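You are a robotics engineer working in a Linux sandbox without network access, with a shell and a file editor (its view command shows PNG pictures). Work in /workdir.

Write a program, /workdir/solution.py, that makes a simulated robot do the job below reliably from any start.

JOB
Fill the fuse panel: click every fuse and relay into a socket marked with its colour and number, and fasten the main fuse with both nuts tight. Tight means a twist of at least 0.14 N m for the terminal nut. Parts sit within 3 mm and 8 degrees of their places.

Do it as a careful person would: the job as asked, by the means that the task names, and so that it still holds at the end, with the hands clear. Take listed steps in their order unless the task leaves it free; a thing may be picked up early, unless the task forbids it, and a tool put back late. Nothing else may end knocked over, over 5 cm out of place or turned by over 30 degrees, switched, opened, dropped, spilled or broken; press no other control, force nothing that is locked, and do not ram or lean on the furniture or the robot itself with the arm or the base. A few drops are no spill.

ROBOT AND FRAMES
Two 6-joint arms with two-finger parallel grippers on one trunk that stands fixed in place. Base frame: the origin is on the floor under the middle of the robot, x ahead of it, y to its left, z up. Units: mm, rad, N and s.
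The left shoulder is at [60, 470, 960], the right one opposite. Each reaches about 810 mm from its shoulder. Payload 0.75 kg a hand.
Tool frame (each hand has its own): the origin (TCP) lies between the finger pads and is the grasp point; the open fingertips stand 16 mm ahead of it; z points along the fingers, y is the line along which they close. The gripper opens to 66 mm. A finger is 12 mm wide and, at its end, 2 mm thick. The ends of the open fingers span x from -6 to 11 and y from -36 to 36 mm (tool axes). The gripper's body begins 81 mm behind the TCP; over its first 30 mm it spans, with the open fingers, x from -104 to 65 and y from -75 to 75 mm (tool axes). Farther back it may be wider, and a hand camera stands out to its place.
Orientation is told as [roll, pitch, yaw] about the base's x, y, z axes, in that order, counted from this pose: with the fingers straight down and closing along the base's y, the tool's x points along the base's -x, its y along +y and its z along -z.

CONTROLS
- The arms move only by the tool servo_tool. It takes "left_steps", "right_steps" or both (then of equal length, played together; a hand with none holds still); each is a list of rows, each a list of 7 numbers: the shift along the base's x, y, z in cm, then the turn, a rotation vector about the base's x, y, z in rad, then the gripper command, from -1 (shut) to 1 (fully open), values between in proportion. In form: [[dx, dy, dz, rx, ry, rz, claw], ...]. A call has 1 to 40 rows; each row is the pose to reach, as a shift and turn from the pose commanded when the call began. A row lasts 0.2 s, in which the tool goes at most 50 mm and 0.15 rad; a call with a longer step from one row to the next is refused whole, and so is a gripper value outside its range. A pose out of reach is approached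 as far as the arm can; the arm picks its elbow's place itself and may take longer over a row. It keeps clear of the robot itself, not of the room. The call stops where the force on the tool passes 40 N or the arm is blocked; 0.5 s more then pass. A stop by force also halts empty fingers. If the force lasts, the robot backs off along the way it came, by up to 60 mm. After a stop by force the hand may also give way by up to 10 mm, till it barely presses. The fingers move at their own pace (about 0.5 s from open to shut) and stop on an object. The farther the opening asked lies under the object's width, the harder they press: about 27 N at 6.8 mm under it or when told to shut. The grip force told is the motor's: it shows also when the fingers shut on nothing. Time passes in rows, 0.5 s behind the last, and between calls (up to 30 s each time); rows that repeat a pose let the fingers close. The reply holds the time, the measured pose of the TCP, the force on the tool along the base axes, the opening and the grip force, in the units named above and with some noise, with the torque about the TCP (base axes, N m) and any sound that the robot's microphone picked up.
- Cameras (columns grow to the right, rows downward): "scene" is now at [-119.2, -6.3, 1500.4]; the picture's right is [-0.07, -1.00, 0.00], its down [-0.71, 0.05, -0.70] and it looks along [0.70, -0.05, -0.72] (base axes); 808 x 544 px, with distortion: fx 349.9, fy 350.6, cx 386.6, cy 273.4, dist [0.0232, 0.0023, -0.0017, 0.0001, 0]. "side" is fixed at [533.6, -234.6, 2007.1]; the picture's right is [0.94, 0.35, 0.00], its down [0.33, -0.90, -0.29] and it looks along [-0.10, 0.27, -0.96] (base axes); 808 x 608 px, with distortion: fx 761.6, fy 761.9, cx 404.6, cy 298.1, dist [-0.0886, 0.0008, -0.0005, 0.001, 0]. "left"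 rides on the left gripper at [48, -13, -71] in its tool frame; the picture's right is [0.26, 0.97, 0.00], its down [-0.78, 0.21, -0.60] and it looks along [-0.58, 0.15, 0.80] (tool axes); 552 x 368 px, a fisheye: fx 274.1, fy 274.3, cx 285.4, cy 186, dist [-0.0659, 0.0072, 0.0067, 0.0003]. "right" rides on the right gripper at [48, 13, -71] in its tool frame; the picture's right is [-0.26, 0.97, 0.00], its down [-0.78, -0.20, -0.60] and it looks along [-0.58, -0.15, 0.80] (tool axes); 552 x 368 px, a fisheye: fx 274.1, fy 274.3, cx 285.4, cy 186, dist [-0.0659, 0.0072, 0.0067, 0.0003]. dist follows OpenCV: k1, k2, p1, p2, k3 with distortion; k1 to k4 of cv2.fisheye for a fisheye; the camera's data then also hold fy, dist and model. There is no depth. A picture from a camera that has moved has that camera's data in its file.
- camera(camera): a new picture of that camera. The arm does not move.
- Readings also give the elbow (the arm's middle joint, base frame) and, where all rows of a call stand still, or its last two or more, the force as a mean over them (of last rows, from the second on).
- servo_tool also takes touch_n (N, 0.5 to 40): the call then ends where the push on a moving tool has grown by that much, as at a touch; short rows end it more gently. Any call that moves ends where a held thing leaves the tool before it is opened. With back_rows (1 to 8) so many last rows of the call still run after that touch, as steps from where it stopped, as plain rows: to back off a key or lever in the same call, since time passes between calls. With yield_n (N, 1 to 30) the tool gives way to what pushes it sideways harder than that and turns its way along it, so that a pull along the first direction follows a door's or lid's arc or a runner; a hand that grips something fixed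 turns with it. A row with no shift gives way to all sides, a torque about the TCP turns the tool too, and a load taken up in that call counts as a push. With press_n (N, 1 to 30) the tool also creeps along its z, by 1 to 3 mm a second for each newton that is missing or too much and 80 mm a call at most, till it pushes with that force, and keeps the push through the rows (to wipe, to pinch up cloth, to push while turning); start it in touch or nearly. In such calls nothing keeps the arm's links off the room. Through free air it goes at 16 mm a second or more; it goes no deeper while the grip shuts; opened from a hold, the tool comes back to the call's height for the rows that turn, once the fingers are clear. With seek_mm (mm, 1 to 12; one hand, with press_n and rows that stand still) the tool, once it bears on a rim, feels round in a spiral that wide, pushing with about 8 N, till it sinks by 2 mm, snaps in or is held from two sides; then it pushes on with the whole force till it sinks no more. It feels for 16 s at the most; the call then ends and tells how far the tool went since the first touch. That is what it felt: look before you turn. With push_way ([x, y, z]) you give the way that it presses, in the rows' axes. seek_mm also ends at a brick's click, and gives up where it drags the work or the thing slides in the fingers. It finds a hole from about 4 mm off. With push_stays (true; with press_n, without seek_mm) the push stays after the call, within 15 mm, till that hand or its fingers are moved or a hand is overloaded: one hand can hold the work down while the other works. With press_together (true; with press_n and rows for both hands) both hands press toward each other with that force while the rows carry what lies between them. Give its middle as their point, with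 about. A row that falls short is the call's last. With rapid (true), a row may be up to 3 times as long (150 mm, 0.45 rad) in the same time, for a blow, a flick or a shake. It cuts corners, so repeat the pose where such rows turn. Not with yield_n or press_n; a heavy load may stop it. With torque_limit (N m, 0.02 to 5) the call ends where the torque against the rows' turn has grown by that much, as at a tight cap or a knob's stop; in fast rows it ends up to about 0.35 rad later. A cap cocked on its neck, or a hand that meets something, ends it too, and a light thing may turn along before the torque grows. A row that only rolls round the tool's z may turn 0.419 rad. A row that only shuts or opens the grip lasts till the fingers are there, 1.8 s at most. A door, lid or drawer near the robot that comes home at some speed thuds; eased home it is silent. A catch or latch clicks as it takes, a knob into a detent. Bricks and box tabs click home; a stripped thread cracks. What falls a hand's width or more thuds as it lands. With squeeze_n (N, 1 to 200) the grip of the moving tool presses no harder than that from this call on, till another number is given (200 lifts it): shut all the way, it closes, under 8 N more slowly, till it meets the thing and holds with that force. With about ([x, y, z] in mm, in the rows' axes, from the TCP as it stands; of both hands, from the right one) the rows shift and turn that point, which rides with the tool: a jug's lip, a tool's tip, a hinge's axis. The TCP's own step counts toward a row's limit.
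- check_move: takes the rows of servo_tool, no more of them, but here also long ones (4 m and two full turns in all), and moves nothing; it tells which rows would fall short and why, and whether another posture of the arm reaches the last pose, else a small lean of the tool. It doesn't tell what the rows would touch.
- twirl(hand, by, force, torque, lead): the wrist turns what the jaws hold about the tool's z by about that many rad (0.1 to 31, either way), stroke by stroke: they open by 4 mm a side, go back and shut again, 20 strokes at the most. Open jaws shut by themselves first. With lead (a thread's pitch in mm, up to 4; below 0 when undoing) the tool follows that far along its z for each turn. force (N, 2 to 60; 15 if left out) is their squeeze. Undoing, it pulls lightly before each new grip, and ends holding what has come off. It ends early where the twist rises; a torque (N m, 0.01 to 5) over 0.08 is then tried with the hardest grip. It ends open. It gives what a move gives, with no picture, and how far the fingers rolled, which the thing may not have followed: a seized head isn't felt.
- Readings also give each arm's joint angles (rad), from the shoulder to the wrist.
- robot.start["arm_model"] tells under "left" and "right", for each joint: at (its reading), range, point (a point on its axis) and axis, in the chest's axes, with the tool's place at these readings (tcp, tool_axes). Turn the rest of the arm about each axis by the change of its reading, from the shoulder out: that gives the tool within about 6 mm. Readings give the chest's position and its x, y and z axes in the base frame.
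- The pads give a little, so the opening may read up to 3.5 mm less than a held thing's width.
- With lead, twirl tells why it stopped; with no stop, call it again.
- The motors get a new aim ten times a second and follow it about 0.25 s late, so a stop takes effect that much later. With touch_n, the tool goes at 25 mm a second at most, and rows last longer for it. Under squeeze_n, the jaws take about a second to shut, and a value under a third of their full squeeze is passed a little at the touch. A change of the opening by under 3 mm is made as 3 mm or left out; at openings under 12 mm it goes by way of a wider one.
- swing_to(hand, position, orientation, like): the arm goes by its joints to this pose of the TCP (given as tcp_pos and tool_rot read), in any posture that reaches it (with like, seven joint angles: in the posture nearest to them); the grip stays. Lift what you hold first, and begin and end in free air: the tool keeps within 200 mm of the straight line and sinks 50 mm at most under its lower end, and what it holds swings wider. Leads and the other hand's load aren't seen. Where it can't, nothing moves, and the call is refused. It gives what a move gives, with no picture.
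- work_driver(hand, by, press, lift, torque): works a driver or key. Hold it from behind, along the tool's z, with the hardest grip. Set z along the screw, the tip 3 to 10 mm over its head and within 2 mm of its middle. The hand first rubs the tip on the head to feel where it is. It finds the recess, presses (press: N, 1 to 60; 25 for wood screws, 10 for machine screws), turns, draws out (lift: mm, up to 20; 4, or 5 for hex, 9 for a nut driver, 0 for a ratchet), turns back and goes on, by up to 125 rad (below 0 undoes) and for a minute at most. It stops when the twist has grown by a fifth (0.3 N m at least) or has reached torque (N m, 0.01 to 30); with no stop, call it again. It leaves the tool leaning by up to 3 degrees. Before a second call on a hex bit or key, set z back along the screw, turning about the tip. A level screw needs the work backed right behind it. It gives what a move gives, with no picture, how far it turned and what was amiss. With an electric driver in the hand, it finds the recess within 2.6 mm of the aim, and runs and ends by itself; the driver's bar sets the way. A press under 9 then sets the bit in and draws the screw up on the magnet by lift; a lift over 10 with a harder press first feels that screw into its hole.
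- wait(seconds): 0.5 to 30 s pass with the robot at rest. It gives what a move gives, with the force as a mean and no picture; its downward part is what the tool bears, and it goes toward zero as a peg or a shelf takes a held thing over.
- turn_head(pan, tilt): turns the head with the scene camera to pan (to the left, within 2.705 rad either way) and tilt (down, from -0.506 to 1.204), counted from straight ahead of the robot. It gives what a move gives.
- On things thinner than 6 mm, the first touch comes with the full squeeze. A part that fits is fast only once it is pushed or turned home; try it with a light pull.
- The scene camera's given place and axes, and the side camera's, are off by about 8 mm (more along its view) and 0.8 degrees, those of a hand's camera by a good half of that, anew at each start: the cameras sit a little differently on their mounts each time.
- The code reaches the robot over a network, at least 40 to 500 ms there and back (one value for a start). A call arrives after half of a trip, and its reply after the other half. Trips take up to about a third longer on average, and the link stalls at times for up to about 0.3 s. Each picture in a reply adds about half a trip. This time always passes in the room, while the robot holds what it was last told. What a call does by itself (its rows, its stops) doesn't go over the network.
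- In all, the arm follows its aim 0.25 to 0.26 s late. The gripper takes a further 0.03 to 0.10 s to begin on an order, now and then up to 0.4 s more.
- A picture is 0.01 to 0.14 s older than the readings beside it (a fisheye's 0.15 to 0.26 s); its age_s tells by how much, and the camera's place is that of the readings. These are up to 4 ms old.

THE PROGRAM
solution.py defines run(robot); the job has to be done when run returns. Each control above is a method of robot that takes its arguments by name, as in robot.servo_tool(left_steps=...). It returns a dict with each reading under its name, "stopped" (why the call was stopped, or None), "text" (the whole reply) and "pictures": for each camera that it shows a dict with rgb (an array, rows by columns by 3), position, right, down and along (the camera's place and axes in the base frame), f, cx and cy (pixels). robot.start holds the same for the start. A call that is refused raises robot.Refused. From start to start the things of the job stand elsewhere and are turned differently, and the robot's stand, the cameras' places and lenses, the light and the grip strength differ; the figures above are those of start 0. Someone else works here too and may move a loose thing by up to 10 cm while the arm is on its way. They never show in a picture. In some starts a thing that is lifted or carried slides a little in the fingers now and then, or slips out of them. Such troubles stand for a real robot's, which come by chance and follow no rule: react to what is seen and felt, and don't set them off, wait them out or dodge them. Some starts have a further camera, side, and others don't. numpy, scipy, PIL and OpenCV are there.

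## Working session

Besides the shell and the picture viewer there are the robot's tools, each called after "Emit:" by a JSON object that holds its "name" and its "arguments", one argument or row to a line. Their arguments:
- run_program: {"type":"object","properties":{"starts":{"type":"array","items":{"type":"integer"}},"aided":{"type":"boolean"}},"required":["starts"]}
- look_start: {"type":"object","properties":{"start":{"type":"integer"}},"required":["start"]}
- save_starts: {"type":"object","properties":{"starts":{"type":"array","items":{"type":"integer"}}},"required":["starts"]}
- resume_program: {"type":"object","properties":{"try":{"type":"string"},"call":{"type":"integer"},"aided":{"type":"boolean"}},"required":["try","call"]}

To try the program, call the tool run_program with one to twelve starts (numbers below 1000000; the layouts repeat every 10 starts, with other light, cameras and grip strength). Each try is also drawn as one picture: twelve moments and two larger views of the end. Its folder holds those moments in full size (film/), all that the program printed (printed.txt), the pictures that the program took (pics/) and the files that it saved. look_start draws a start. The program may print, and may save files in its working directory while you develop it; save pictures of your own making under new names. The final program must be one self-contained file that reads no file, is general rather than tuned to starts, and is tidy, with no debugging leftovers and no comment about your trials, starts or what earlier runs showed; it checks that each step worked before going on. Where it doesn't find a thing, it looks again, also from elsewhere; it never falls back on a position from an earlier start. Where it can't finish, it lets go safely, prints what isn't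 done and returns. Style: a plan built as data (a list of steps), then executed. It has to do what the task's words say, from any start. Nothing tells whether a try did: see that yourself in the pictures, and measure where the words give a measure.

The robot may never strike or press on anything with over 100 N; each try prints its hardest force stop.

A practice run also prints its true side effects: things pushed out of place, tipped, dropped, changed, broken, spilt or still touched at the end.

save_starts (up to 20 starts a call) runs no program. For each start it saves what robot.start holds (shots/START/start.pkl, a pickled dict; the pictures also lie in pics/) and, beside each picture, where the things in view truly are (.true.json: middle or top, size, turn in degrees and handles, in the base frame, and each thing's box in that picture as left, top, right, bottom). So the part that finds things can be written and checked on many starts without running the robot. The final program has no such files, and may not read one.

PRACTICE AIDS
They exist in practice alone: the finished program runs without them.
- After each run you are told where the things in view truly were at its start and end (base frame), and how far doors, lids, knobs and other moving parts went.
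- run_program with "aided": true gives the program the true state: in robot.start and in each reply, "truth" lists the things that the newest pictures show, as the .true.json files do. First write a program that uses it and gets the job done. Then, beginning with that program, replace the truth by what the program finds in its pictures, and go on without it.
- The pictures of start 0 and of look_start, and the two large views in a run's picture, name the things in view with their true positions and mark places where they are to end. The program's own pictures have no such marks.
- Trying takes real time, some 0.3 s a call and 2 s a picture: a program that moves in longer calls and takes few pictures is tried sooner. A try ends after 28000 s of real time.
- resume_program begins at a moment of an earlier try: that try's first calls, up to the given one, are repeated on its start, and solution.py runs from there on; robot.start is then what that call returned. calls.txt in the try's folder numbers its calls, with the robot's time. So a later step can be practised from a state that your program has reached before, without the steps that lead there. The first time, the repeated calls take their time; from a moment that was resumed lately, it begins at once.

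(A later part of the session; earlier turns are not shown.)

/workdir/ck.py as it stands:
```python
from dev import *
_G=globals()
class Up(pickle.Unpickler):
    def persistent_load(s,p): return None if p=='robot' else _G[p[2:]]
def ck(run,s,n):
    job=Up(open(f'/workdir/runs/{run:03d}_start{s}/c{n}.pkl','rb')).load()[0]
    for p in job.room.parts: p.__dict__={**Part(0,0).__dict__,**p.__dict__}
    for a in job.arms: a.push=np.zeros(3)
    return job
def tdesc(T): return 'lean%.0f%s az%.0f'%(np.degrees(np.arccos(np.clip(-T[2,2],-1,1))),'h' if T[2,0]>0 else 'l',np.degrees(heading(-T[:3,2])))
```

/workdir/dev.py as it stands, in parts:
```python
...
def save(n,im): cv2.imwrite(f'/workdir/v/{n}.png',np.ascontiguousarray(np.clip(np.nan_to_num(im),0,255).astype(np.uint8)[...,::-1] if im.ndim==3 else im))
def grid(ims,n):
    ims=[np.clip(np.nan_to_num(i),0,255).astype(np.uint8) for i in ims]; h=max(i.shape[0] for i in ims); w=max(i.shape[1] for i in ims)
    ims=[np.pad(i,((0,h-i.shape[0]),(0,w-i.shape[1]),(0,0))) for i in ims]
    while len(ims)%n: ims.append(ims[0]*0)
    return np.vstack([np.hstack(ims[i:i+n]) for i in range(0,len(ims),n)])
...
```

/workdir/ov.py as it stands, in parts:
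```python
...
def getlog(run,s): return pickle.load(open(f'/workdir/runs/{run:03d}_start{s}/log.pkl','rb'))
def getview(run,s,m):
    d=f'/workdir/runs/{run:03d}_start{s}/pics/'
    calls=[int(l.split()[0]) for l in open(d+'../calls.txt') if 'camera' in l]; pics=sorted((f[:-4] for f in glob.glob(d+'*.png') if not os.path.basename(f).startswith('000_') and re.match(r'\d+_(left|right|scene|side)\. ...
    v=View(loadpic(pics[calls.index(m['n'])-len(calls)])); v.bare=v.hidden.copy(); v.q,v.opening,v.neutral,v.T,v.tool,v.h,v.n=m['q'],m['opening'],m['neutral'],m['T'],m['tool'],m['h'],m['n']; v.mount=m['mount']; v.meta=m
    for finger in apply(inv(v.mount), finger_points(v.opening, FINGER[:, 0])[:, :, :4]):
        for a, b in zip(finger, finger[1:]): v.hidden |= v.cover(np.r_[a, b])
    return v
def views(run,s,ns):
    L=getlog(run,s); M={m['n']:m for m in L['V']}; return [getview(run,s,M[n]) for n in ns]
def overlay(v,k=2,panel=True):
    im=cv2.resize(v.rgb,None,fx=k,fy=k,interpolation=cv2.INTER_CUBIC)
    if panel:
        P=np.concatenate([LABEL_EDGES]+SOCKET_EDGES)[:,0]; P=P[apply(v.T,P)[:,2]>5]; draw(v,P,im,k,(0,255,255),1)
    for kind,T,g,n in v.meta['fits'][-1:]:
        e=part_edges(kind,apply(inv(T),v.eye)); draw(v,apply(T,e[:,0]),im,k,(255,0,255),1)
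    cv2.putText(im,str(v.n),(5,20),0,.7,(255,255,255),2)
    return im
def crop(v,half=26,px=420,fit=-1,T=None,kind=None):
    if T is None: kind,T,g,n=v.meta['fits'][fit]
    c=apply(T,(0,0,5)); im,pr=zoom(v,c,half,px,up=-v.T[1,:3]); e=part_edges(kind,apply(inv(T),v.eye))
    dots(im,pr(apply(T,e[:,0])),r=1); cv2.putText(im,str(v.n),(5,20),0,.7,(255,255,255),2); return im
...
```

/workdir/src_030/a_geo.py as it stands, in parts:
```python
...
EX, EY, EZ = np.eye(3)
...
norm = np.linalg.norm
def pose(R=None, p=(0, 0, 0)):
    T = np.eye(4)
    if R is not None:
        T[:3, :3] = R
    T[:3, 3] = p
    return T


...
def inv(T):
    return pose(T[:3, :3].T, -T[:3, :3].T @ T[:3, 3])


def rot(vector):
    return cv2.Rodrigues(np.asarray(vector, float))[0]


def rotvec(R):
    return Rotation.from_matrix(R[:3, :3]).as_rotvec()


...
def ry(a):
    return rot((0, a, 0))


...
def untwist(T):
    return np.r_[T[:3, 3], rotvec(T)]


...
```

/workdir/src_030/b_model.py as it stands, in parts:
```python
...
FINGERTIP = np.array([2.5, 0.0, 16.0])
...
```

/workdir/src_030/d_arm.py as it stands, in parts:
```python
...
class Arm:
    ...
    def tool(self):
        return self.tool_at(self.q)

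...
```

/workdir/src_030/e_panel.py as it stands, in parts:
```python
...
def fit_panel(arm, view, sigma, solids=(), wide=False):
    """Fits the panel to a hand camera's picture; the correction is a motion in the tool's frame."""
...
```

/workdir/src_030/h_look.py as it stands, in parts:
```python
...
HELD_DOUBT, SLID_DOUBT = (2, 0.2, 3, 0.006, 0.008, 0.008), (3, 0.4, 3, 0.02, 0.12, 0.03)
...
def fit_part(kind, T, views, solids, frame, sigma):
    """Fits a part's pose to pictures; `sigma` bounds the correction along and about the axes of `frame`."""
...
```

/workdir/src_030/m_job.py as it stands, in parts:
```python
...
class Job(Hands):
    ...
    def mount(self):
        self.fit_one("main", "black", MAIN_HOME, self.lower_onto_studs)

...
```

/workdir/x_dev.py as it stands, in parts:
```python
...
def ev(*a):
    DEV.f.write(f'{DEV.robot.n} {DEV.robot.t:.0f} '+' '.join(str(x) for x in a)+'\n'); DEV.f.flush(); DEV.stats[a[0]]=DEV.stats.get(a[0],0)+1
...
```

```bash
cd /workdir; cat src/c_view.py
```

```text
# ----------------------------------------------------------------------------------------------
# Pictures, and fitting of edge models to them.
# ----------------------------------------------------------------------------------------------

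GLARE = np.sqrt(232 + 8)                    # the level of a feature image over which nothing can be told apart


def sample(image, uv):
    """The image at these pixels; NaN outside it."""
    count = uv.size // 2
    rows = np.zeros((count // 256 + 1, 256, 2), np.float32)
    rows.reshape(-1, 2)[:count] = uv.reshape(-1, 2)
    values = cv2.remap(image, rows, None, cv2.INTER_LINEAR, borderValue=(np.nan,) * 4)
    return values.reshape((-1,) + image.shape[2:])[:count].reshape(uv.shape[:-1] + image.shape[2:])


class View:
    """One picture with its lens. `given` is the camera's pose as told, `T` takes world points to its axes."""

    def __init__(self, picture):
        self.raw = np.array(picture["rgb"], np.uint8)
        axes = np.array([picture["right"], picture["down"], picture["along"]], float).T
        self.given = pose(nearest_rotation(axes), picture["position"])
        self.f = np.array([picture["f"], picture.get("fy", picture["f"])], float)
        self.c = np.array([picture["cx"], picture["cy"]], float)
        self.k = np.r_[np.asarray(picture.get("dist", ()), float), np.zeros(5)]
        self.fisheye = picture.get("model") == "fisheye"
        self.T = inv(self.given)
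        rows, columns = np.indices(self.raw.shape[:2])
        self.bare = self.fisheye & (np.hypot(columns - self.c[0], rows - self.c[1]) > 0.99 * self.f[0])
        self.hidden = self.bare             # the pixels outside the lens, and then those of the fingers too
        self.neutral, self.likeness = None, {}
        self.q = self.opening = self.tool = self.mount = None       # the state of the arm that carries the camera
        self.placed = self.misplaced = False                        # the panel bears the pose out, or gainsays it

    @property
    def rgb(self):
        return self.raw.astype(np.float32)

    @property
    def eye(self):
        return inv(self.T)[:3, 3]

    def project(self, P):
        """Pixels of points in the camera's axes."""
        x, y, z, k = P[..., 0], P[..., 1], P[..., 2], self.k
        if self.fisheye:
            r = np.hypot(x, y) + 1e-9
            angle = np.arctan2(r, z)
            t = np.minimum(angle * angle, 2.5)
            gain = angle * (1 + t * (k[0] + t * (k[1] + t * (k[2] + t * k[3])))) / r
            u, v = gain * x, gain * y
        else:
            x, y = x / np.maximum(z, 1), y / np.maximum(z, 1)
            r2 = np.minimum(x * x + y * y, 4.0)
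            gain = 1 + r2 * (k[0] + r2 * (k[1] + r2 * k[4]))
            u = x * gain + 2 * k[2] * x * y + k[3] * (r2 + 2 * x * x)
            v = y * gain + k[2] * (r2 + 2 * y * y) + 2 * k[3] * x * y
        return np.stack([u, v], -1) * self.f + self.c

    def pixels(self, P):
        return self.project(apply(self.T, P))

    def ray(self, column, row):
        """World direction in which a fisheye's pixel looks."""
        d = (np.stack([column, row], -1) - self.c) / self.f
        angles = np.linspace(0, 1.4, 50)
        radii = (self.project(np.c_[np.sin(angles), 0 * angles, np.cos(angles)])[:, 0] - self.c[0]) / self.f[0]
        angle = np.interp(norm(d, axis=-1), radii, angles)[..., None]
        return np.concatenate([unit(d) * np.sin(angle), np.cos(angle)], -1) @ self.T[:3, :3]

    def cover(self, corners, grow=2):
        """Mask of the convex body with these corners (camera's axes)."""
        t = np.linspace(0, 0.5, 3)[:, None, None, None]
        points = (corners[None, :, None] * t + corners[None, None] * (1 - t)).reshape(-1, 3)
        mask = np.zeros(self.hidden.shape, np.uint8)
        hull = cv2.convexHull(self.project(points).round().astype(np.int32))
        cv2.fillConvexPoly(mask, hull, 1)
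        if grow:
            cv2.polylines(mask, [hull], True, 1, 2 * grow + 1)
        return mask > 0

    def feature(self, values, blur):
        """A smoothed feature image with NaN where something is in the way."""
        image = cv2.GaussianBlur(np.sqrt(values + 8), (0, 0), blur)
        image[self.hidden] = np.nan
        return image

    def grey(self, blur=0.6):
        return self.feature(self.rgb.mean(2), blur)

    def colour(self, blur=0.6):
        return self.feature(self.rgb, blur)


def ground(xs, ys, z):
    x, y = np.meshgrid(xs, ys, indexing="ij")
    return np.stack([x, y, np.full(x.shape, float(z))], -1)


def normals(view, T, edges):
    """Pixels of the edge points and their outward normals in the picture."""
    P = apply(T, edges[:, 0])
    at = view.project(P)
    along = view.project(P + 0.1 * edges[:, 1] @ T[:3, :3].T) - at
    out = view.project(P + 0.1 * edges[:, 2] @ T[:3, :3].T) - at
    n = unit(along[:, ::-1] * (1, -1))
    return at, n * np.where((n * out).sum(1) < 0, -1, 1)[:, None]


def find_steps(image, at, n, reach):
    """Offset and height of the clearest step along each normal: a fall in a one-channel image, else any change."""
    s = np.arange(-reach - 1, reach + 1.01, 0.5)
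    values = sample(image, at[:, None] + n[:, None] * s[None, :, None])
    step = values[:, :-2] - values[:, 2:]
    if step.ndim == 3:
        step = norm(step, axis=2) / np.sqrt(step.shape[2])
    seen = np.isfinite(step).all(1) & (values.reshape(len(at), -1) < GLARE).any(1)
    step = np.nan_to_num(step)
    inner = step[:, 1:-1]
    peak = (inner >= step[:, :-2]) & (inner >= step[:, 2:])
    i = (inner * peak * np.exp(-0.5 * (s[2:-2] / reach) ** 2)).argmax(1) + 1
    k = np.arange(len(i))
    low, top, high = step[k, i - 1], step[k, i], step[k, i + 1]
    offset = s[1:-1][i] + 0.5 * np.clip(0.5 * (low - high) / np.minimum(low - 2 * top + high, -1e-6), -1, 1)
    return offset, np.where(seen, top * peak[k, i - 1], np.nan)


class Fit:
    """Result of `align`: correction X, its information matrix, and how many edge points bear it out."""

    def __init__(self, X, information, good, seen):
        self.X, self.information, self.good, self.seen = X, information, good, seen
        self.support = good / max(seen, 1)


def align(sights, sigma, X=None, reaches=(4, 2.5, 1.5, 1.5), floor=0.35):
    """Finds the small motion X that lays models on pictures. A sight is (view, image, T, edges), seen at T @ X."""
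    X, sights = np.eye(4) if X is None else X, [sight for sight in sights if len(sight[3])]
    if not sights:
        return Fit(X, np.zeros((6, 6)), 0, 0)
    prior = np.diag(np.r_[1 / np.asarray(sigma, float) ** 2, 1 / 0.25 ** 2])
    swell = 0.0
    for reach in reaches:
        found, seen = [], 0
        for view, image, T, edges in sights:
            at, n = normals(view, T @ X, edges)
            offset, height = find_steps(image, at, n, reach)
            ok = np.nan_to_num(height) > floor
            seen += np.isfinite(height).sum()
            found.append((view, T, edges[ok, 0], (at + n * offset[:, None])[ok], n[ok], height[ok]))
        for _ in range(3):
            rows, misses, weights = [], [], []
            for view, T, P, target, n, height in found:
                Q = apply(T @ X, P)
                at = view.project(Q)
                G = np.stack([((view.project(Q + 0.01 * d) - at) * n).sum(1) / 0.01 for d in (T @ X)[:3, :3].T], 1)
                rows.append(np.c_[G, np.cross(P, G), np.ones(len(P))])
                misses.append(((at - target) * n).sum(1) + swell)
                weights.append(np.minimum(1, height / (3 * floor)))
            J, miss = np.concatenate(rows), np.concatenate(misses)
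            w = np.concatenate(weights) / (1 + (4 * miss / reach) ** 2) / 0.45 ** 2
            H = J.T @ (J * w[:, None])
            step = -np.linalg.solve(H + prior, J.T @ (w * miss) + prior @ np.r_[untwist(X), swell])
            X, swell = X @ twist(step), swell + step[6]
    information = H[:6, :6] - np.outer(H[:6, 6], H[:6, 6]) / (H[6, 6] + prior[6, 6])
    return Fit(X, information, int((np.abs(miss) < 0.8).sum()), int(seen))


def search(sights, sigma, seed=0, gap=2.0, cap=2.5, count=2500):
    """Wide search for the motion that gives most contrast across the edges; a start for `align`."""
    rng = np.random.default_rng(seed)
    sigma = np.asarray(sigma, float)
    outward = [normals(view, T, edges)[1] for view, _, T, edges in sights]
    best, spread = np.zeros(6), np.eye(6)
    for turn in range(7):
        tries = best + rng.normal(size=(count if turn == 0 else 400, 6)) @ spread.T
        tries[0] = best
        R = Rotation.from_rotvec(tries[:, 3:] * sigma[3:]).as_matrix()
        score = -0.5 * cap * (tries ** 2).sum(1)
        for (view, image, T, edges), n in zip(sights, outward):
            at = view.project(apply(T, edges[:, 0] @ R.transpose(0, 2, 1) + (tries[:, :3] * sigma[:3])[:, None]))
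            half = n * gap * (1.3 - 0.1 * turn)
            step = sample(image, at - half) - sample(image, at + half)
            if step.ndim == 3:
                step = norm(step, axis=2) / np.sqrt(step.shape[2])
            score += np.nan_to_num(np.clip(step, -cap, cap), nan=0.2 * cap).sum(1)
        top = tries[np.argsort(-score)[:20]]
        best = top[0]
        spread = np.linalg.cholesky(0.7 * (top - best).T @ (top - best) / len(top) + 0.1 * spread @ spread.T)
    return twist(best * sigma)
```

```bash
cd /workdir; python3 - <<'E'
from ov import *
V=views(30,43,[1332,1569])+views(30,47,[1733,1744])
save('o1',grid([overlay(v,1.5) for v in V],2))
E
```

```text
(no output)
```

View /workdir/v/o1.png

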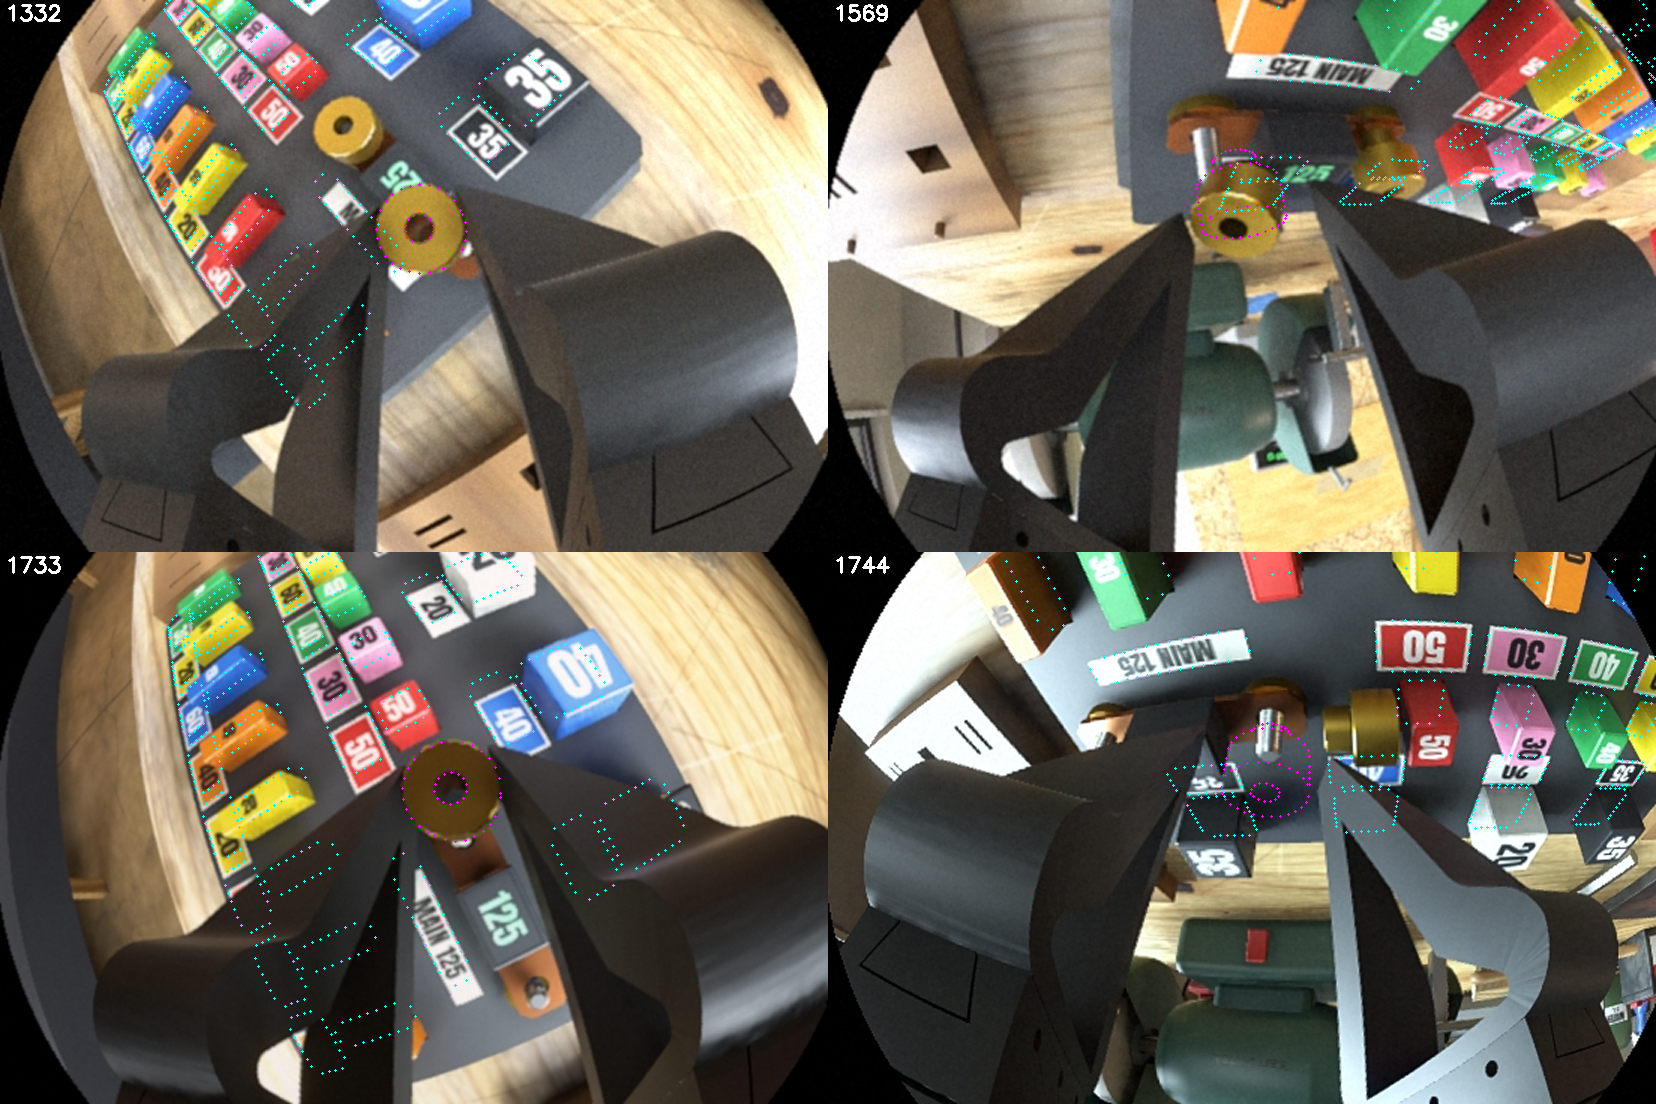

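```bash
cd /workdir; cat > t75.py <<'E'
from ov import *
from ck import ck
import time
rng=np.random.default_rng(0)
for s in (40,41,43,45,47,48):
    L=getlog(30,s); V=[m for m in L['V'] if 'pf' in m and m['pf'][1]>35]
    sup=np.array([m['pf'][0]/m['pf'][1] for m in V])
    print(s,len(V),'support hist',np.histogram(sup,[0,.35,.55,.7,.8,.85,.9,.95,1.01])[0])
    ns=sorted(int(f.split('/c')[-1][:-4]) for f in glob.glob(f'runs/030_start{s}/c*.pkl'))
    C=[m for m,x in zip(V,sup) if .55<x<.9 and m['pf'][0]>30]
    out=[]
    for i in sorted(rng.permutation(len(C))[:9]):
        m=C[i]; job=ck(30,s,max(n for n in ns if n<=m['n'])); v=getview(30,s,m); arm=job.arms[m['h']=='right']; arm.mount=m['mount']
        solids=[sd for sd in job.room.solids()[2:]]
        t=time.time(); a=fit_panel(arm,v,[1.5]*3+[.006]*3,solids); t1=time.time(); b=fit_panel(arm,v,[6]*3+[.03]*3,solids,wide=True); t2=time.time()
        out.append('%d:%d/%d>%d/%d(%.1fmm %.1fd)'%(m['n'],a.good,a.seen,b.good,b.seen,norm(untwist(b.X@inv(a.X))[:3]),57*norm(untwist(b.X@inv(a.X))[3:])))
    print('   ',' '.join(out),'t %.2f %.2f'%(t1-t,t2-t1))
E
python3 t75.py
```

```text
40 211 support hist [  0   0   0   4   5  11  36 155]
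    52:519/578>516/578(0.0mm 0.0d) 56:337/398>334/398(0.0mm 0.0d) 58:165/202>165/202(0.2mm 0.1d) 60:249/282>252/282(0.9mm 0.2d) 67:179/212>178/212(0.0mm 0.0d) 92:114/133>113/133(0.9mm 0.5d) 228:198/237>198/237(0.0mm 0.0d) 311:226/296>226/296(0.0mm 0.0d) 439:81/105>82/105(0.1mm 0.1d) t 0.02 0.16
41 187 support hist [ 0  0  6  6 16 29 38 92]
    66:180/222>181/222(0.0mm 0.0d) 76:72/111>66/111(3.3mm 1.0d) 130:123/140>123/140(0.0mm 0.0d) 399:117/163>115/163(0.0mm 0.0d) 431:37/48>34/47(3.6mm 1.1d) 447:248/284>247/284(0.0mm 0.0d) 508:160/185>160/185(0.2mm 0.0d) 783:71/88>70/87(0.0mm 0.0d) 803:68/85>68/85(0.0mm 0.0d) t 0.01 0.14
43 293 support hist [ 0  0 16 91 19 37 39 91]
    613:56/89>79/92(0.6mm 0.9d) 893:120/142>121/142(0.0mm 0.0d) 1196:37/46>37/46(0.0mm 0.0d) 1327:123/167>158/158(6.9mm 0.1d) 1341:133/176>174/175(6.9mm 0.1d) 1359:115/163>156/156(7.0mm 0.2d) 1366:116/157>157/160(6.8mm 0.0d) 1440:102/143>137/137(6.0mm 0.2d) 1542:121/166>158/158(6.8mm 0.1d) t 0.02 0.16
45 214 support hist [  1   0  11  17  28  25  27 105]
    53:443/553>443/553(0.0mm 0.0d) 59:153/204>153/204(0.1mm 0.1d) 81:479/539>476/539(0.1mm 0.0d) 139:409/500>408/500(0.0mm 0.0d) 146:33/49>31/49(2.3mm 0.4d) 308:51/61>50/60(2.6mm 1.0d) 323:243/293>242/293(0.0mm 0.0d) 507:97/128>73/127(4.3mm 0.7d) 604:104/132>104/132(0.0mm 0.0d) t 0.01 0.16
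47 389 support hist [  0   4  42  20  22  63 117 121]
    96:24/79>38/65(10.2mm 2.7d) 126:88/125>89/126(1.3mm 0.5d) 149:145/195>145/195(0.1mm 0.0d) 185:109/130>108/129(0.3mm 0.3d) 421:91/102>91/102(0.0mm 0.0d) 651:91/117>91/117(0.0mm 0.0d) 678:182/307>312/320(2.6mm 0.3d) 752:147/189>145/189(0.1mm 0.0d) 1293:64/90>65/90(0.3mm 0.2d) t 0.02 0.13
48 186 support hist [  1   0   1   8   9   8  24 135]
    53:399/465>397/465(0.0mm 0.0d) 56:416/496>416/496(0.0mm 0.0d) 63:134/169>131/167(1.4mm 0.6d) 114:267/317>267/317(0.0mm 0.0d) 190:98/119>99/119(1.6mm 0.5d) 192:184/208>185/208(0.3mm 0.1d) 194:63/75>63/75(3.7mm 0.9d) 362:133/159>108/166(4.2mm 1.6d) 399:176/231>175/231(0.0mm 0.0d) t 0.01 0.12
```

```bash
cd /workdir; cat src/f_room.py; sed -n 1,75p src/g_plan.py
```

```text
# ----------------------------------------------------------------------------------------------
# Solids: what hides what, what touches what, and which edges show.
# ----------------------------------------------------------------------------------------------

def box_points(low, high, step):
    """Points along the edges of a box."""
    axes = [np.linspace(a, b, max(2, int(np.ceil((b - a) / step)) + 1)) for a, b in zip(low, high)]
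    P = np.stack(np.meshgrid(*axes, indexing="ij"), -1).reshape(-1, 3)
    return P[((P == low) | (P == high)).sum(1) >= 2]


HAND_BODY = np.concatenate(
    [box_points(np.array(low), np.array(high), 26) for low, high in (
        ((42, -26, -92), (58, 0, -69)), ((-25, -78, -115), (25, 78, -81)), ((-40, -40, -200), (40, 40, -115)))]
    + [[(66, y, z) for y in (-26, -13, 0) for z in (-84, -105)]]
    + [[(x, y, z) for y in (-22, 0, 22)] for x, z in ((-104, -97), (-112, -119), (-83, -105), (-62, -112))])
FINGER_HEIGHTS = np.array([16.0, 12, 8, 3, -3, -10, -18, -27, -37, -47, -60, -72])


def hand_points(arm, opening):
    return np.r_[finger_points(opening, FINGER_HEIGHTS, 3).reshape(-1, 3), HAND_BODY * (1, arm.sign, 1)]


class Solid:
    """A box, or an upright cylinder that fills it, between two corners in the frame T."""

    def __init__(self, low, high, is_round=False, T=np.eye(4)):
        low, high = np.array(low, float), np.array(high, float)
        self.T, self.half, self.round = T @ shift((low + high) / 2), (high - low) / 2, is_round

    def at(self, T):
        return Solid(-self.half, self.half, self.round, T @ self.T)

    def local(self, P):
        return (P - self.T[:3, 3]) @ self.T[:3, :3]

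    def distance(self, P):
        Q = self.local(P)
        d = np.abs(Q) - self.half
        if self.round:
            d = np.stack([np.hypot(Q[..., 0], Q[..., 1]) - self.half[0], d[..., 2]], -1)
        return np.sqrt((np.maximum(d, 0) ** 2).sum(-1)) + np.minimum(d.max(-1), 0)

    def entry(self, eye, P, grow=0.0):
        """The share of the way from the eye to each point at which the solid is met; infinite if it is not."""
        a, half = self.local(eye), self.half + grow
        d = self.local(P) - a + 1e-9
        ends = (-half - a) / d, (half - a) / d
        enter, leave = np.minimum(*ends).max(-1), np.maximum(*ends).min(-1)
        if self.round:
            dd = (d[..., :2] ** 2).sum(-1)
            middle = -(d[..., :2] @ a[:2]) / dd
            square = middle ** 2 - (a[:2] @ a[:2] - half[0] ** 2) / dd
            chord = np.sign(square) * np.sqrt(np.abs(square))
            enter, leave = np.maximum(enter, middle - chord), np.minimum(leave, middle + chord)
        return np.where((enter < leave) & (enter > 0), enter, np.inf)

    def points(self, step):
        if not self.round:
            return apply(self.T, box_points(-self.half, self.half, step))
        ring = np.array([(np.cos(a), np.sin(a), z) for a in np.arange(12) * np.pi / 6 for z in (-1, 1)])
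        return apply(self.T, ring * self.half)

    def edges(self, eye, step=2.0):
        """The edges and outlines that face the eye, except those that it cannot tell from a neighbour."""
        eye, half, spec = self.local(eye), self.half - min(0.25, self.half.min() / 4), []
        if self.round:
            side = np.arccos(min(1, half[0] / norm(eye[:2])))
            for a in heading(eye) + np.array([-side, side]):
                out = np.array([np.cos(a), np.sin(a), 0])
                count = int(half[2] * norm(unit(eye)[:2]) + 0.5)
                spec.append(((out - 0.7 * EZ) * half, (out + 0.7 * EZ) * half, out, count))
            for out, end in itertools.product(circle(0, 0, 0, 1, 28)[:, 0], (-1, 1)):
                p = (out + end * EZ) * half
                wall, lid = unit(eye - p) @ out * half[2], unit(eye - p)[2] * end * half[0]
                if max(wall, lid) > 0 and not 0 < min(wall, lid) < 0.7:
                    spec.append((p - np.cross(EZ, out), p + np.cross(EZ, out), out + end * EZ, 1))
        else:
            for k, s, t in itertools.product(range(3), (-1, 1), (-1, 1)):
                along, u, v = np.roll(np.eye(3), -k, 0) * [[1], [s], [t]]
                p, length = (u + v) * half, half[k] - 1.2
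                sight = unit(eye - p)
                widths = 2 * sight @ u * abs(v @ half), 2 * sight @ v * abs(u @ half)
                if length > 0.5 and max(widths) > 0 and not 0 < min(widths) < 1.4:
                    count = int(2 * length * norm(np.cross(sight, along)) / step + 0.7)
                    spec.append((p - length * along, p + length * along, u + v, count))
        return moved(self.T, lines(spec))


def in_sight(eye, P, solids, grow=-0.6):
    free = np.ones(P.shape[:-1], bool)
    for solid in solids:
        free &= solid.entry(eye, P, grow) > 1
    return free


def past_fingers(view, P):
    """Which of the points close to a hand its camera sees past the fingers."""
    Q = apply(view.mount @ view.T, P)[:, None]
    x, y, z = np.moveaxis(Q + (view.mount[:3, 3] - Q) * np.linspace(0.005, 0.7, 40)[:, None], -1, 0)
    x0, x1, y0, y1 = (np.interp(-z, -FINGER[:, 0], FINGER[:, k]) for k in range(1, 5))
    y = np.abs(y) - view.opening / 2
    return ~((z < 17) & (x > x0 - 1) & (x < x1 + 1) & (y > y0 - 0.8) & (y < y1 + 1)).any(1)


def shows(view, P, solids, farthest=290.0):
    """Which of the points a picture shows from near and steep enough."""
    ray = P - view.eye
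    clear = sample(view.hidden.astype(np.float32), view.pixels(P)) == 0
    return clear & (norm(ray, axis=-1) < farthest) & (unit(ray)[..., 2] < -0.55) & in_sight(view.eye, P, solids)


def numerals(length, width, z):
    """Edge points that most pairs of digits have on the box round them; outward is into the ink."""
    spec = []
    for s, t in itertools.product((-1, 1), (-1, 1)):
        x, y = s * length / 2, t * width / 2
        spec += [((0.28 * x, y, z), (0.68 * x, y, z), (0, -t, 0), 3), ((x, 0.2 * y, z), (x, 0.65 * y, z), (-s, 0, 0), 2)]
    return lines(spec)


def part_edges(kind, eye):
    """The edges of a part that an eye at this place in the part's frame can see."""
    edges = [solid.edges(eye) for solid in SOLIDS[kind]]
    if kind in MARKS and unit(eye - MARKS[kind][0, 0])[2] > 0.35:
        edges.append(MARKS[kind])
    edges = np.concatenate(edges)
    return edges[in_sight(eye, edges[:, 0], SOLIDS[kind], -0.4)]


SOLIDS = {
    "blade": [Solid((-14.5, -4.5, 0), (14.5, 4.5, 22)), Solid((-12, -1, -12), (-4, 1, 0)), Solid((4, -1, -12), (12, 1, 0))],
    "cartridge": [Solid((-7.5, -6, 0), (7.5, 6, 28))],
    "relay": [Solid((-13, -11, 0), (13, 11, 24)), Solid((-9, -6, -12), (9, -4, 0)), Solid((-9, 4, -12), (9, 6, 0))],
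    "main": [Solid((-12.5, -8.5, 0), (12.5, 8.5, 14)), Solid((-34, -8, 2), (-12.5, 8, 4)),
             Solid((12.5, -8, 2), (34, 8, 4))],
    "nut": [Solid((-10, -10, 6.5), (10, 10, 17), True), Solid((-5.5, -5.5, 0), (5.5, 5.5, 6.5), True)],
}
# What shows on the top of a part: its number, or its holes.
MARKS = {"cartridge": numerals(8.3, 7.7, 28), "relay": numerals(17.2, 15.7, 24), "nut": circle(0, 0, 17, -3.2, 14),
         "main": np.concatenate([circle(x, 0, 4, -3.3, 14) for x in (-25, 25)])}


# ----------------------------------------------------------------------------------------------
# The things on the bench, and ways to get a part from where it is to where it belongs.
# ----------------------------------------------------------------------------------------------

class Part:
    def __init__(self, kind, colour, T=None):
        self.kind, self.colour, self.T = kind, colour, T
        self.level = True                   # it rests flat on its support
        self.arm, self.H, self.width = None, None, None     # the arm that holds it, its pose in that hand, the grip
        self.home = None                    # its pose once it is fitted
        self.tries = 0                      # how often it has been offered to its place in the present grip
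        self.twists = []                    # for a nut, the torque read at the end of each stroke
        self.slips = []                     # the hand's axes in tries to slide it that left it where it was
        self.elusive = False                # it is there, but shows badly from close by
        self.phantoms = []                  # places where it was thought to be, and a close look did not find it

    @property
    def name(self):
        return f"{self.colour} {self.kind}"

    @property
    def middle(self):
        return apply(self.T, SOLIDS[self.kind][0].T[:3, 3])

    def hold(self, allowance=1.5):
        return Hold(self.arm, [inv(self.H)], self.width, allowance=allowance)

    def solids(self):
        return [] if self.T is None else [solid.at(self.T) for solid in SOLIDS[self.kind]]

    def points(self, step):
        """Points along its edges, in its own frame."""
        return np.concatenate([solid.points(step) for solid in SOLIDS[self.kind]])


class Room:
    def __init__(self):
        self.parts = []
        self.bench = Solid((-600, -900, -90), (900, 900, BENCH))
        self.panel = Solid((-83, -124, BENCH), (83, 124, 0))
        self.skirt = Solid((-86, -127, BENCH), (86, 127, -20))
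        self.area = Solid((-140, -333, -90), (200, 480, 400))       # the free part of the bench
        self.holders, self.labels = [], []
        self.blocked = []                   # places where a part could not be put down
        self.studs = [Solid((x - r, y - r, 0), (x + r, y + r, top), True)
                      for x, y in STUDS for r, top in ((3, STUD_TOP), (9, COLLAR_TOP))]
        self.unseen = 40.0                  # how high things may stand that have not been looked at

    def supports(self):
        return [self.bench, self.panel, *self.holders]

    def solids(self, but=None):
        parts = [solid for part in self.parts if part is not but for solid in part.solids()]
        return self.supports() + [self.skirt] + self.studs + parts

    def vacant(self, p, but):
        return all(part.solids()[0].distance(p) > 2.5 for part in self.parts if part is not but and part.T is not None)

    def height(self, P):
        """Height of the bench, panel or holder under these points."""
        z = np.full(np.shape(P)[:-1], BENCH)
        for solid in self.supports()[1:]:
            inside = (np.abs(solid.local(P)[..., :2]) < solid.half[:2]).all(-1)
            z = np.where(inside, solid.T[2, 3] + solid.half[2], z)
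        return z

    def gaps(self, P, but=None, most=14.0):
        """Distance of each point from the nearest thing, up to `most`."""
        flat = P.reshape(-1, 3)
        ahead = self.area.half[0] + 5 - (flat - self.area.T[:3, 3]) @ self.area.T[:3, 0]
        gap = np.minimum(most, ahead + np.maximum(flat[:, 2] - 250, 0))
        low = np.flatnonzero(flat[:, 2] < 36 + most)
        Q, near = np.ascontiguousarray(flat[low].T), np.full(len(low), most)
        for solid in self.solids(but):
            span = np.abs(solid.T[:3, :3]) @ solid.half + most
```

```bash
cd /workdir; sed -n 1,152p src/h_look.py
```

```text
# ----------------------------------------------------------------------------------------------
# Finding and measuring things in the hand cameras' pictures.
# ----------------------------------------------------------------------------------------------

# Ranges of hue (degrees), saturation and brightness, with the panel's grey taken as neutral and of brightness 1.
ANY = (-999, 999)
COLOURS = {
    "red": ((-8, 14), (0.42, 9), (0.6, 99)), "orange": ((18, 38), (0.61, 9), (1.1, 99)),
    "yellow": ((46, 70), (0.47, 9), (1.0, 99)), "green": ((95, 165), (0.22, 9), (0.6, 99)),
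    "blue": ((195, 240), (0.28, 9), (0.7, 99)), "pink": ((-60, -4), (0.15, 0.56), (0.9, 99)),
    "white": (ANY, (-1, 0.2), (1.7, 99)), "black": (ANY, (-1, 0.28), (-1, 1.25)),
    "brass": ((35, 48), (0.6, 9), (0.7, 99)), "copper": ((14, 27), (0.55, 9), (0.6, 2.4)),
    "metal": (ANY, (-1, 0.27), (0.7, 99)), "ink": (ANY, (-1, 0.35), (-1, 99)),
}
BLEACHED = {"orange": ((18, 44), (0.46, 9), (1.7, 99)), "yellow": ((47, 75), (0.22, 9), (1.7, 99)),
            "pink": ((-60, 2), (0.06, 0.56), (1.7, 99)), "green": ((85, 165), (0.14, 9), (1.5, 99))}
# Hue and saturation of the labels that bear a light number, and of those that bear a dark one.
LIGHT_INK = {"green": (130, 0.34), "blue": (215, 0.39), "red": (5, 0.49), "black": (0, 0)}
DARK_INK = {"yellow": (53, 0.53), "orange": (31, 0.53), "pink": (335, 0.23), "white": (0, 0)}
LEVEL_DOUBT, LEANING_DOUBT = (2.5, 2.5, 0.8, 0.005, 0.005, 0.07), (2.5, 2.5, 3.0, 0.12, 0.12, 0.08)
HELD_DOUBT, SLID_DOUBT = (2, 0.2, 3, 0.006, 0.008, 0.008), (3, 0.4, 3, 0.02, 0.12, 0.03)
SURE, LIKELY = 0.92, 0.75                   # merits of a pose
NUT_DOUBT = (0.7, 0.7, 1.2, 0.02, 0.02, 0.001)
TRIM = {"blade": "metal", "relay": "metal", "main": "copper"}


def seen_values(views, images, P, solids=()):
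    """For each picture, the values of an image made from it at these points; NaN where a point does not show."""
    values = np.array([sample(image, view.pixels(P)) for view, image in zip(views, images)])
    values[~np.array([shows(view, P, solids) for view in views])] = np.nan
    return values


def panel_grey(views):
    """A grey as bright as the panel's top, with the tint that the light gives to the main fuse's white label."""
    images = [view.rgb for view in views]
    panel = seen_values(views, images, ground((-28, 22, 78), range(-20, 111, 10), 0))
    patch = ground(np.linspace(-3.5, 3.5, 8), np.linspace(-20, 20, 40), 0)
    label = seen_values(views, images, patch + (*LABELS[-1][:2], 0))
    white = label[label.max(-1) < 240].mean(0) * (0.99, 1, 1.04)
    return np.float32(white / white.mean() * np.nanmedian(panel.mean(-1)))


def likeness(view, colour):
    """How well each pixel has this colour, from 0 to 1. A bright patch that stands out may be bleached by glare."""
    if colour not in view.likeness:
        rgb = cv2.GaussianBlur(view.rgb, (0, 0), 0.7) / view.neutral
        hsv = cv2.cvtColor(rgb, cv2.COLOR_RGB2HSV)
        hsv[..., 0] = (hsv[..., 0] + 70) % 360 - 70
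        hsv[..., 1] *= np.minimum(hsv[..., 2] / 0.75, 1)

        def within(ranges):
            low, high = np.array(ranges, np.float32).T
            return np.clip(0.5 + (np.minimum(hsv - low, high - hsv) / np.float32([4, 0.06, 0.3])).min(2), 0, 1)
        match = within(COLOURS[colour])
        if colour in BLEACHED:
            tint = 255 * rgb / (rgb.sum(2, keepdims=True) + 0.01)
            around = cv2.resize(cv2.medianBlur(np.uint8(tint[::3, ::3]), 41), tint.shape[1::-1])
            match = np.maximum(match, np.minimum(within(BLEACHED[colour]), norm(tint - around, axis=2) / 8 - 1))
        view.likeness[colour] = np.uint8(255 * match)
    return view.likeness[colour] / np.float32(255)


def chroma(hue, saturation):
    return saturation * np.exp(1j * np.radians(hue))


def read_labels(views):
    """The colour of each socket's label: by whether its number is light or dark, and by its tint where not clipped."""
    patch = ground(np.linspace(-5.5, 5.5, 16), np.linspace(-9.5, 9.5, 26), 0)
    images, neutrals = [view.rgb for view in views], np.array([view.neutral for view in views])[:, None, None]
    colours = []
    for _, _, label in SOCKETS:
        raw = seen_values(views, images, patch + (*label, 0))
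        rgb = raw / neutrals
        tint = chroma(*cv2.cvtColor(rgb[raw.max(-1) < 240].mean(0)[None, None], cv2.COLOR_RGB2HSV)[0, 0, :2])
        grey, margin = rgb.mean(-1), np.abs(patch[..., 1]) > 7.5
        ink = np.nanmedian(grey[:, np.abs(patch[..., 1]) < 5.5].mean(1) / grey[:, margin].mean(1))
        choices = LIGHT_INK if ink > 1 else DARK_INK
        colours.append(min(choices, key=lambda colour: abs(tint - chroma(*choices[colour]))))
    return colours


def find_holder(views, sign, room):
    """The wooden holder on one side of the panel: a rectangle with clear edges that is redder than the bench."""
    xs, ys = np.arange(-170, 230, 2.0), np.arange(-200, 200, 2.0) + 270 * sign
    P, others = ground(xs, ys, HOLDER_TOP), [room.panel]
    images = [np.log(cv2.GaussianBlur(view.rgb + 5, (0, 0), 1) / view.neutral) for view in views]
    values = seen_values(views, images, P, others)
    values[:, room.area.distance(P) > 25] = np.nan
    if np.isfinite(values).any(0).mean() < 0.15:
        return None
    top = np.take_along_axis(np.sort(values, 0), np.isfinite(values).sum(0)[None] // 2, 0)[0]
    redness = top[..., 0] - top[..., 1]
    bench, wood = np.nanpercentile(redness, (40, 90))
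    red = np.nan_to_num(np.clip(4 * (redness - bench) / (wood - bench) - 2, -1, 1), nan=-0.5).astype(np.float32)
    slopes = np.nan_to_num(np.stack(np.gradient(top, axis=(0, 1)), -1))
    groove = np.clip(ndimage.black_tophat(np.nan_to_num(top[..., 0]), 4) / 0.35, 0, 1)
    best = (0.0, None, None)
    shapes = [(size, slots, yaw) for size, slots in HOLDERS for yaw in np.radians(range(0, 360 if slots else 180, 2))]
    for size, slots, yaw in shapes:
        Q = (ground(*[np.arange(-62, 63) * 2.0] * 2, 0) @ rz(yaw))[..., :2]
        depth = np.divide(size, 2) - np.abs(Q)
        scores = averaged(red, depth.min(2) > 0)
        grooves = np.any([(np.abs(Q - slot) < (12, 1.3)).all(2) for slot in slots], 0)
        scores += averaged(groove, grooves) if slots else 0.4
        if scores.max() + 1.5 > best[0]:
            for k in (0, 1):
                side = np.clip(1 - np.abs(depth[..., k]) / 2.5, 0, 1) * (depth[..., 1 - k] > 0)
                scores += averaged(np.minimum(norm(slopes @ rz(yaw)[:2, k], axis=2) / 0.15, 1), side)
        i, j = np.unravel_index(scores.argmax(), scores.shape)
        if scores[i, j] > best[0]:
            best = (scores[i, j], size, pose(rz(yaw), P[i, j]))
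    score, size, T = best
    if score < 1.6:
        return None
    holder = Solid((-size[0] / 2, -size[1] / 2, BENCH - HOLDER_TOP), (size[0] / 2, size[1] / 2, 0), T=T)
    return fit_holder(holder, views, others)[0]


def fit_holder(holder, views, others):
    """The holder with the outline of its top laid on the pictures, and the fit."""
    T, edges = holder.T @ shift(0, 0, holder.half[2]), rectangle(0, 0, *2 * holder.half[:2])
    visible = [shows(view, apply(T, edges[:, 0]), others) for view in views]
    sights = [(view, view.colour(0.8), view.T @ T, edges[some]) for view, some in zip(views, visible) if some.sum() > 10]
    sigma = (12, 12, 0.01, 1e-4, 1e-4, 0.1)
    fit = align(sights, np.divide(sigma, 5), reaches=(7, 5, 3, 2, 2), floor=0.2)
    for X in [shift(-12, 0, 0), shift(12, 0, 0), search(sights, sigma, gap=3, cap=0.8)] if len(sights) > 2 else []:
        other = align(sights, sigma, X, (7, 5, 3, 2, 2), 0.2)
        fit = other if other.good > 1.08 * fit.good + 5 and other.support > 0.5 else fit
    return holder.at(T @ fit.X @ inv(T)), fit


def fit_part(kind, T, views, solids, frame, sigma):
    """Fits a part's pose to pictures; `sigma` bounds the correction along and about the axes of `frame`."""
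    images, F = [view.colour() for view in views], inv(frame) @ T

    def sights(X):
        now, found = frame @ X @ F, []
        for view, image in zip(views, images):
            edges = part_edges(kind, apply(inv(now), view.eye))
            P = apply(now, edges[:, 0])
            edges = edges[in_sight(view.eye, P, solids) & past_fingers(view, P)]
            found += [(view, image, view.T @ frame, moved(F, edges))] if len(edges) else []
        return found

    expected = sights(np.eye(4))
    rough = [align(expected, sigma, X, (3, 2, 1.5), 0.2) for X in (None, search(expected, sigma, cap=1.5, count=1200))]
    fit = max((align(sights(fit.X), sigma, fit.X, (1.5, 1.5), 0.2) for fit in rough), key=lambda fit: fit.good)
    return frame @ fit.X @ F, fit
```

```bash
cd /workdir; cat > t76.py <<'E'
from ov import *
from ck import ck
import time
ims=[]
for s in (41,43,45,47,48):
    L=getlog(30,s); M={m['n']:m for m in L['V']}
    ns=sorted(int(f.split('/c')[-1][:-4]) for f in glob.glob(f'runs/030_start{s}/c*.pkl'))
    G=[l.split() for l in open(f'runs/030_start{s}/ev.txt') if ' gauge ' in l]
    sup=np.array([eval(g[5]) if not g[5].endswith('/0') else 0 for g in G]); print(s,len(G),np.histogram(sup,[0,.4,.6,.7,.8,.9,1.01])[0],end=' | ')
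    for g,x in zip(G,sup):
        if not .6<=x<.8 or g[4]=='nut' or g[7]!='n1': continue
        m=M[int(g[0])]; job=ck(30,s,max(n for n in ns if n<=m['n'])); v=getview(30,s,m); v.hidden=v.bare
        kind,T,good,seen=m['fits'][0]; solids=job.room.solids()[:4]
        ray=FINGERTIP-v.mount[:3,3]; frame=v.tool@pose(ry(np.arctan2(ray[0],ray[2])),FINGERTIP)
        turns=[a*EY for a in np.linspace(-0.9,0.9,7)]+[a*frame[:3,:3].T@T[:3,2] for a in (-0.8,0.8)]
        T2,f=max((fit_part(kind,frame@pose(rot(t))@inv(frame)@T,[v],solids,frame,SLID_DOUBT) for t in turns),key=lambda r:r[1].good)
        if f.support>x+.12 and f.good>good:
            print('%d %s %d/%d>%d/%d %.0fd'%(m['n'],kind[0],good,seen,f.good,f.seen,57*norm(rotvec(T2@inv(T)))),end='; ')
            if len(ims)<24: ims+=[crop(v,30,270,T=T,kind=kind),crop(v,30,270,T=T2,kind=kind)]
    print()
save('o1',grid(ims,6))
E
python3 t76.py
```

```text
41 77 [ 0  4 12 20 31 10] | 130 b 46/69>57/71 4d; 156 b 45/66>51/62 2d; 199 b 39/57>60/71 4d; 336 b 39/58>54/68 13d; 441 r 37/52>46/54 8d; 453 r 46/72>56/72 1d; 622 c 18/30>30/32 4d; 641 c 23/32>34/35 5d; 700 c 29/42>37/42 1d; 
43 172 [10  5 19 32 84 22] | 179 b 49/71>54/59 8d; 242 b 54/70>65/72 2d; 273 b 46/69>57/69 2d; 314 b 54/76>71/81 3d; 530 r 38/53>47/53 5d; 685 r 36/57>58/67 5d; 688 r 33/48>43/51 4d; 767 r 44/61>49/58 3d; 893 c 29/42>38/43 3d; 896 c 29/42>37/44 3d; 
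45 95 [ 4 11 12 32 30  6] | 244 b 48/69>65/74 3d; 297 b 38/53>45/52 1d; 352 b 44/71>56/74 3d; 635 r 35/52>50/56 11d; 638 r 37/49>50/56 11d; 726 c 22/35>30/35 3d; 729 c 24/34>32/36 3d; 742 c 24/33>32/33 9d; 826 c 26/33>36/36 9d; 847 c 28/43>35/41 4d; 850 c 30/41>36/40 4d; 893 m 69/110>83/110 3d; 
47 163 [ 0  6 17 50 61 29] | 193 b 33/45>44/51 2d; 206 b 29/45>41/44 4d; 222 b 35/48>41/45 10d; 235 b 36/46>41/44 5d; 252 b 26/41>36/40 4d; 262 b 32/51>39/46 3d; 290 b 41/57>48/56 2d; 293 b 50/64>58/63 3d; 937 r 48/69>61/70 1d; 949 r 49/71>70/83 1d; 961 r 50/71>70/84 1d; 1023 r 50/69>69/81 1d; 1076 r 51/66>65/72 1d; 1097 r 44/64>64/75 1d; 1109 r 46/66>67/75 1d; 1146 r 59/82>66/75 1d; 1172 r 49/69>65/75 2d; 1309 c 31/43>42/47 1d; 1358 c 31/42>39/44 1d; 1634 r 39/49>52/56 6d; 
48 75 [ 3  4  9 23 22 14] | 341 b 41/67>55/70 4d; 459 r 48/68>59/71 2d; 475 r 42/55>53/59 8d; 498 r 44/62>48/57 4d; 624 c 23/34>35/40 11d; 640 c 28/36>36/40 5d; 656 c 31/39>39/41 1d; 699 c 31/40>37/41 1d; 
```

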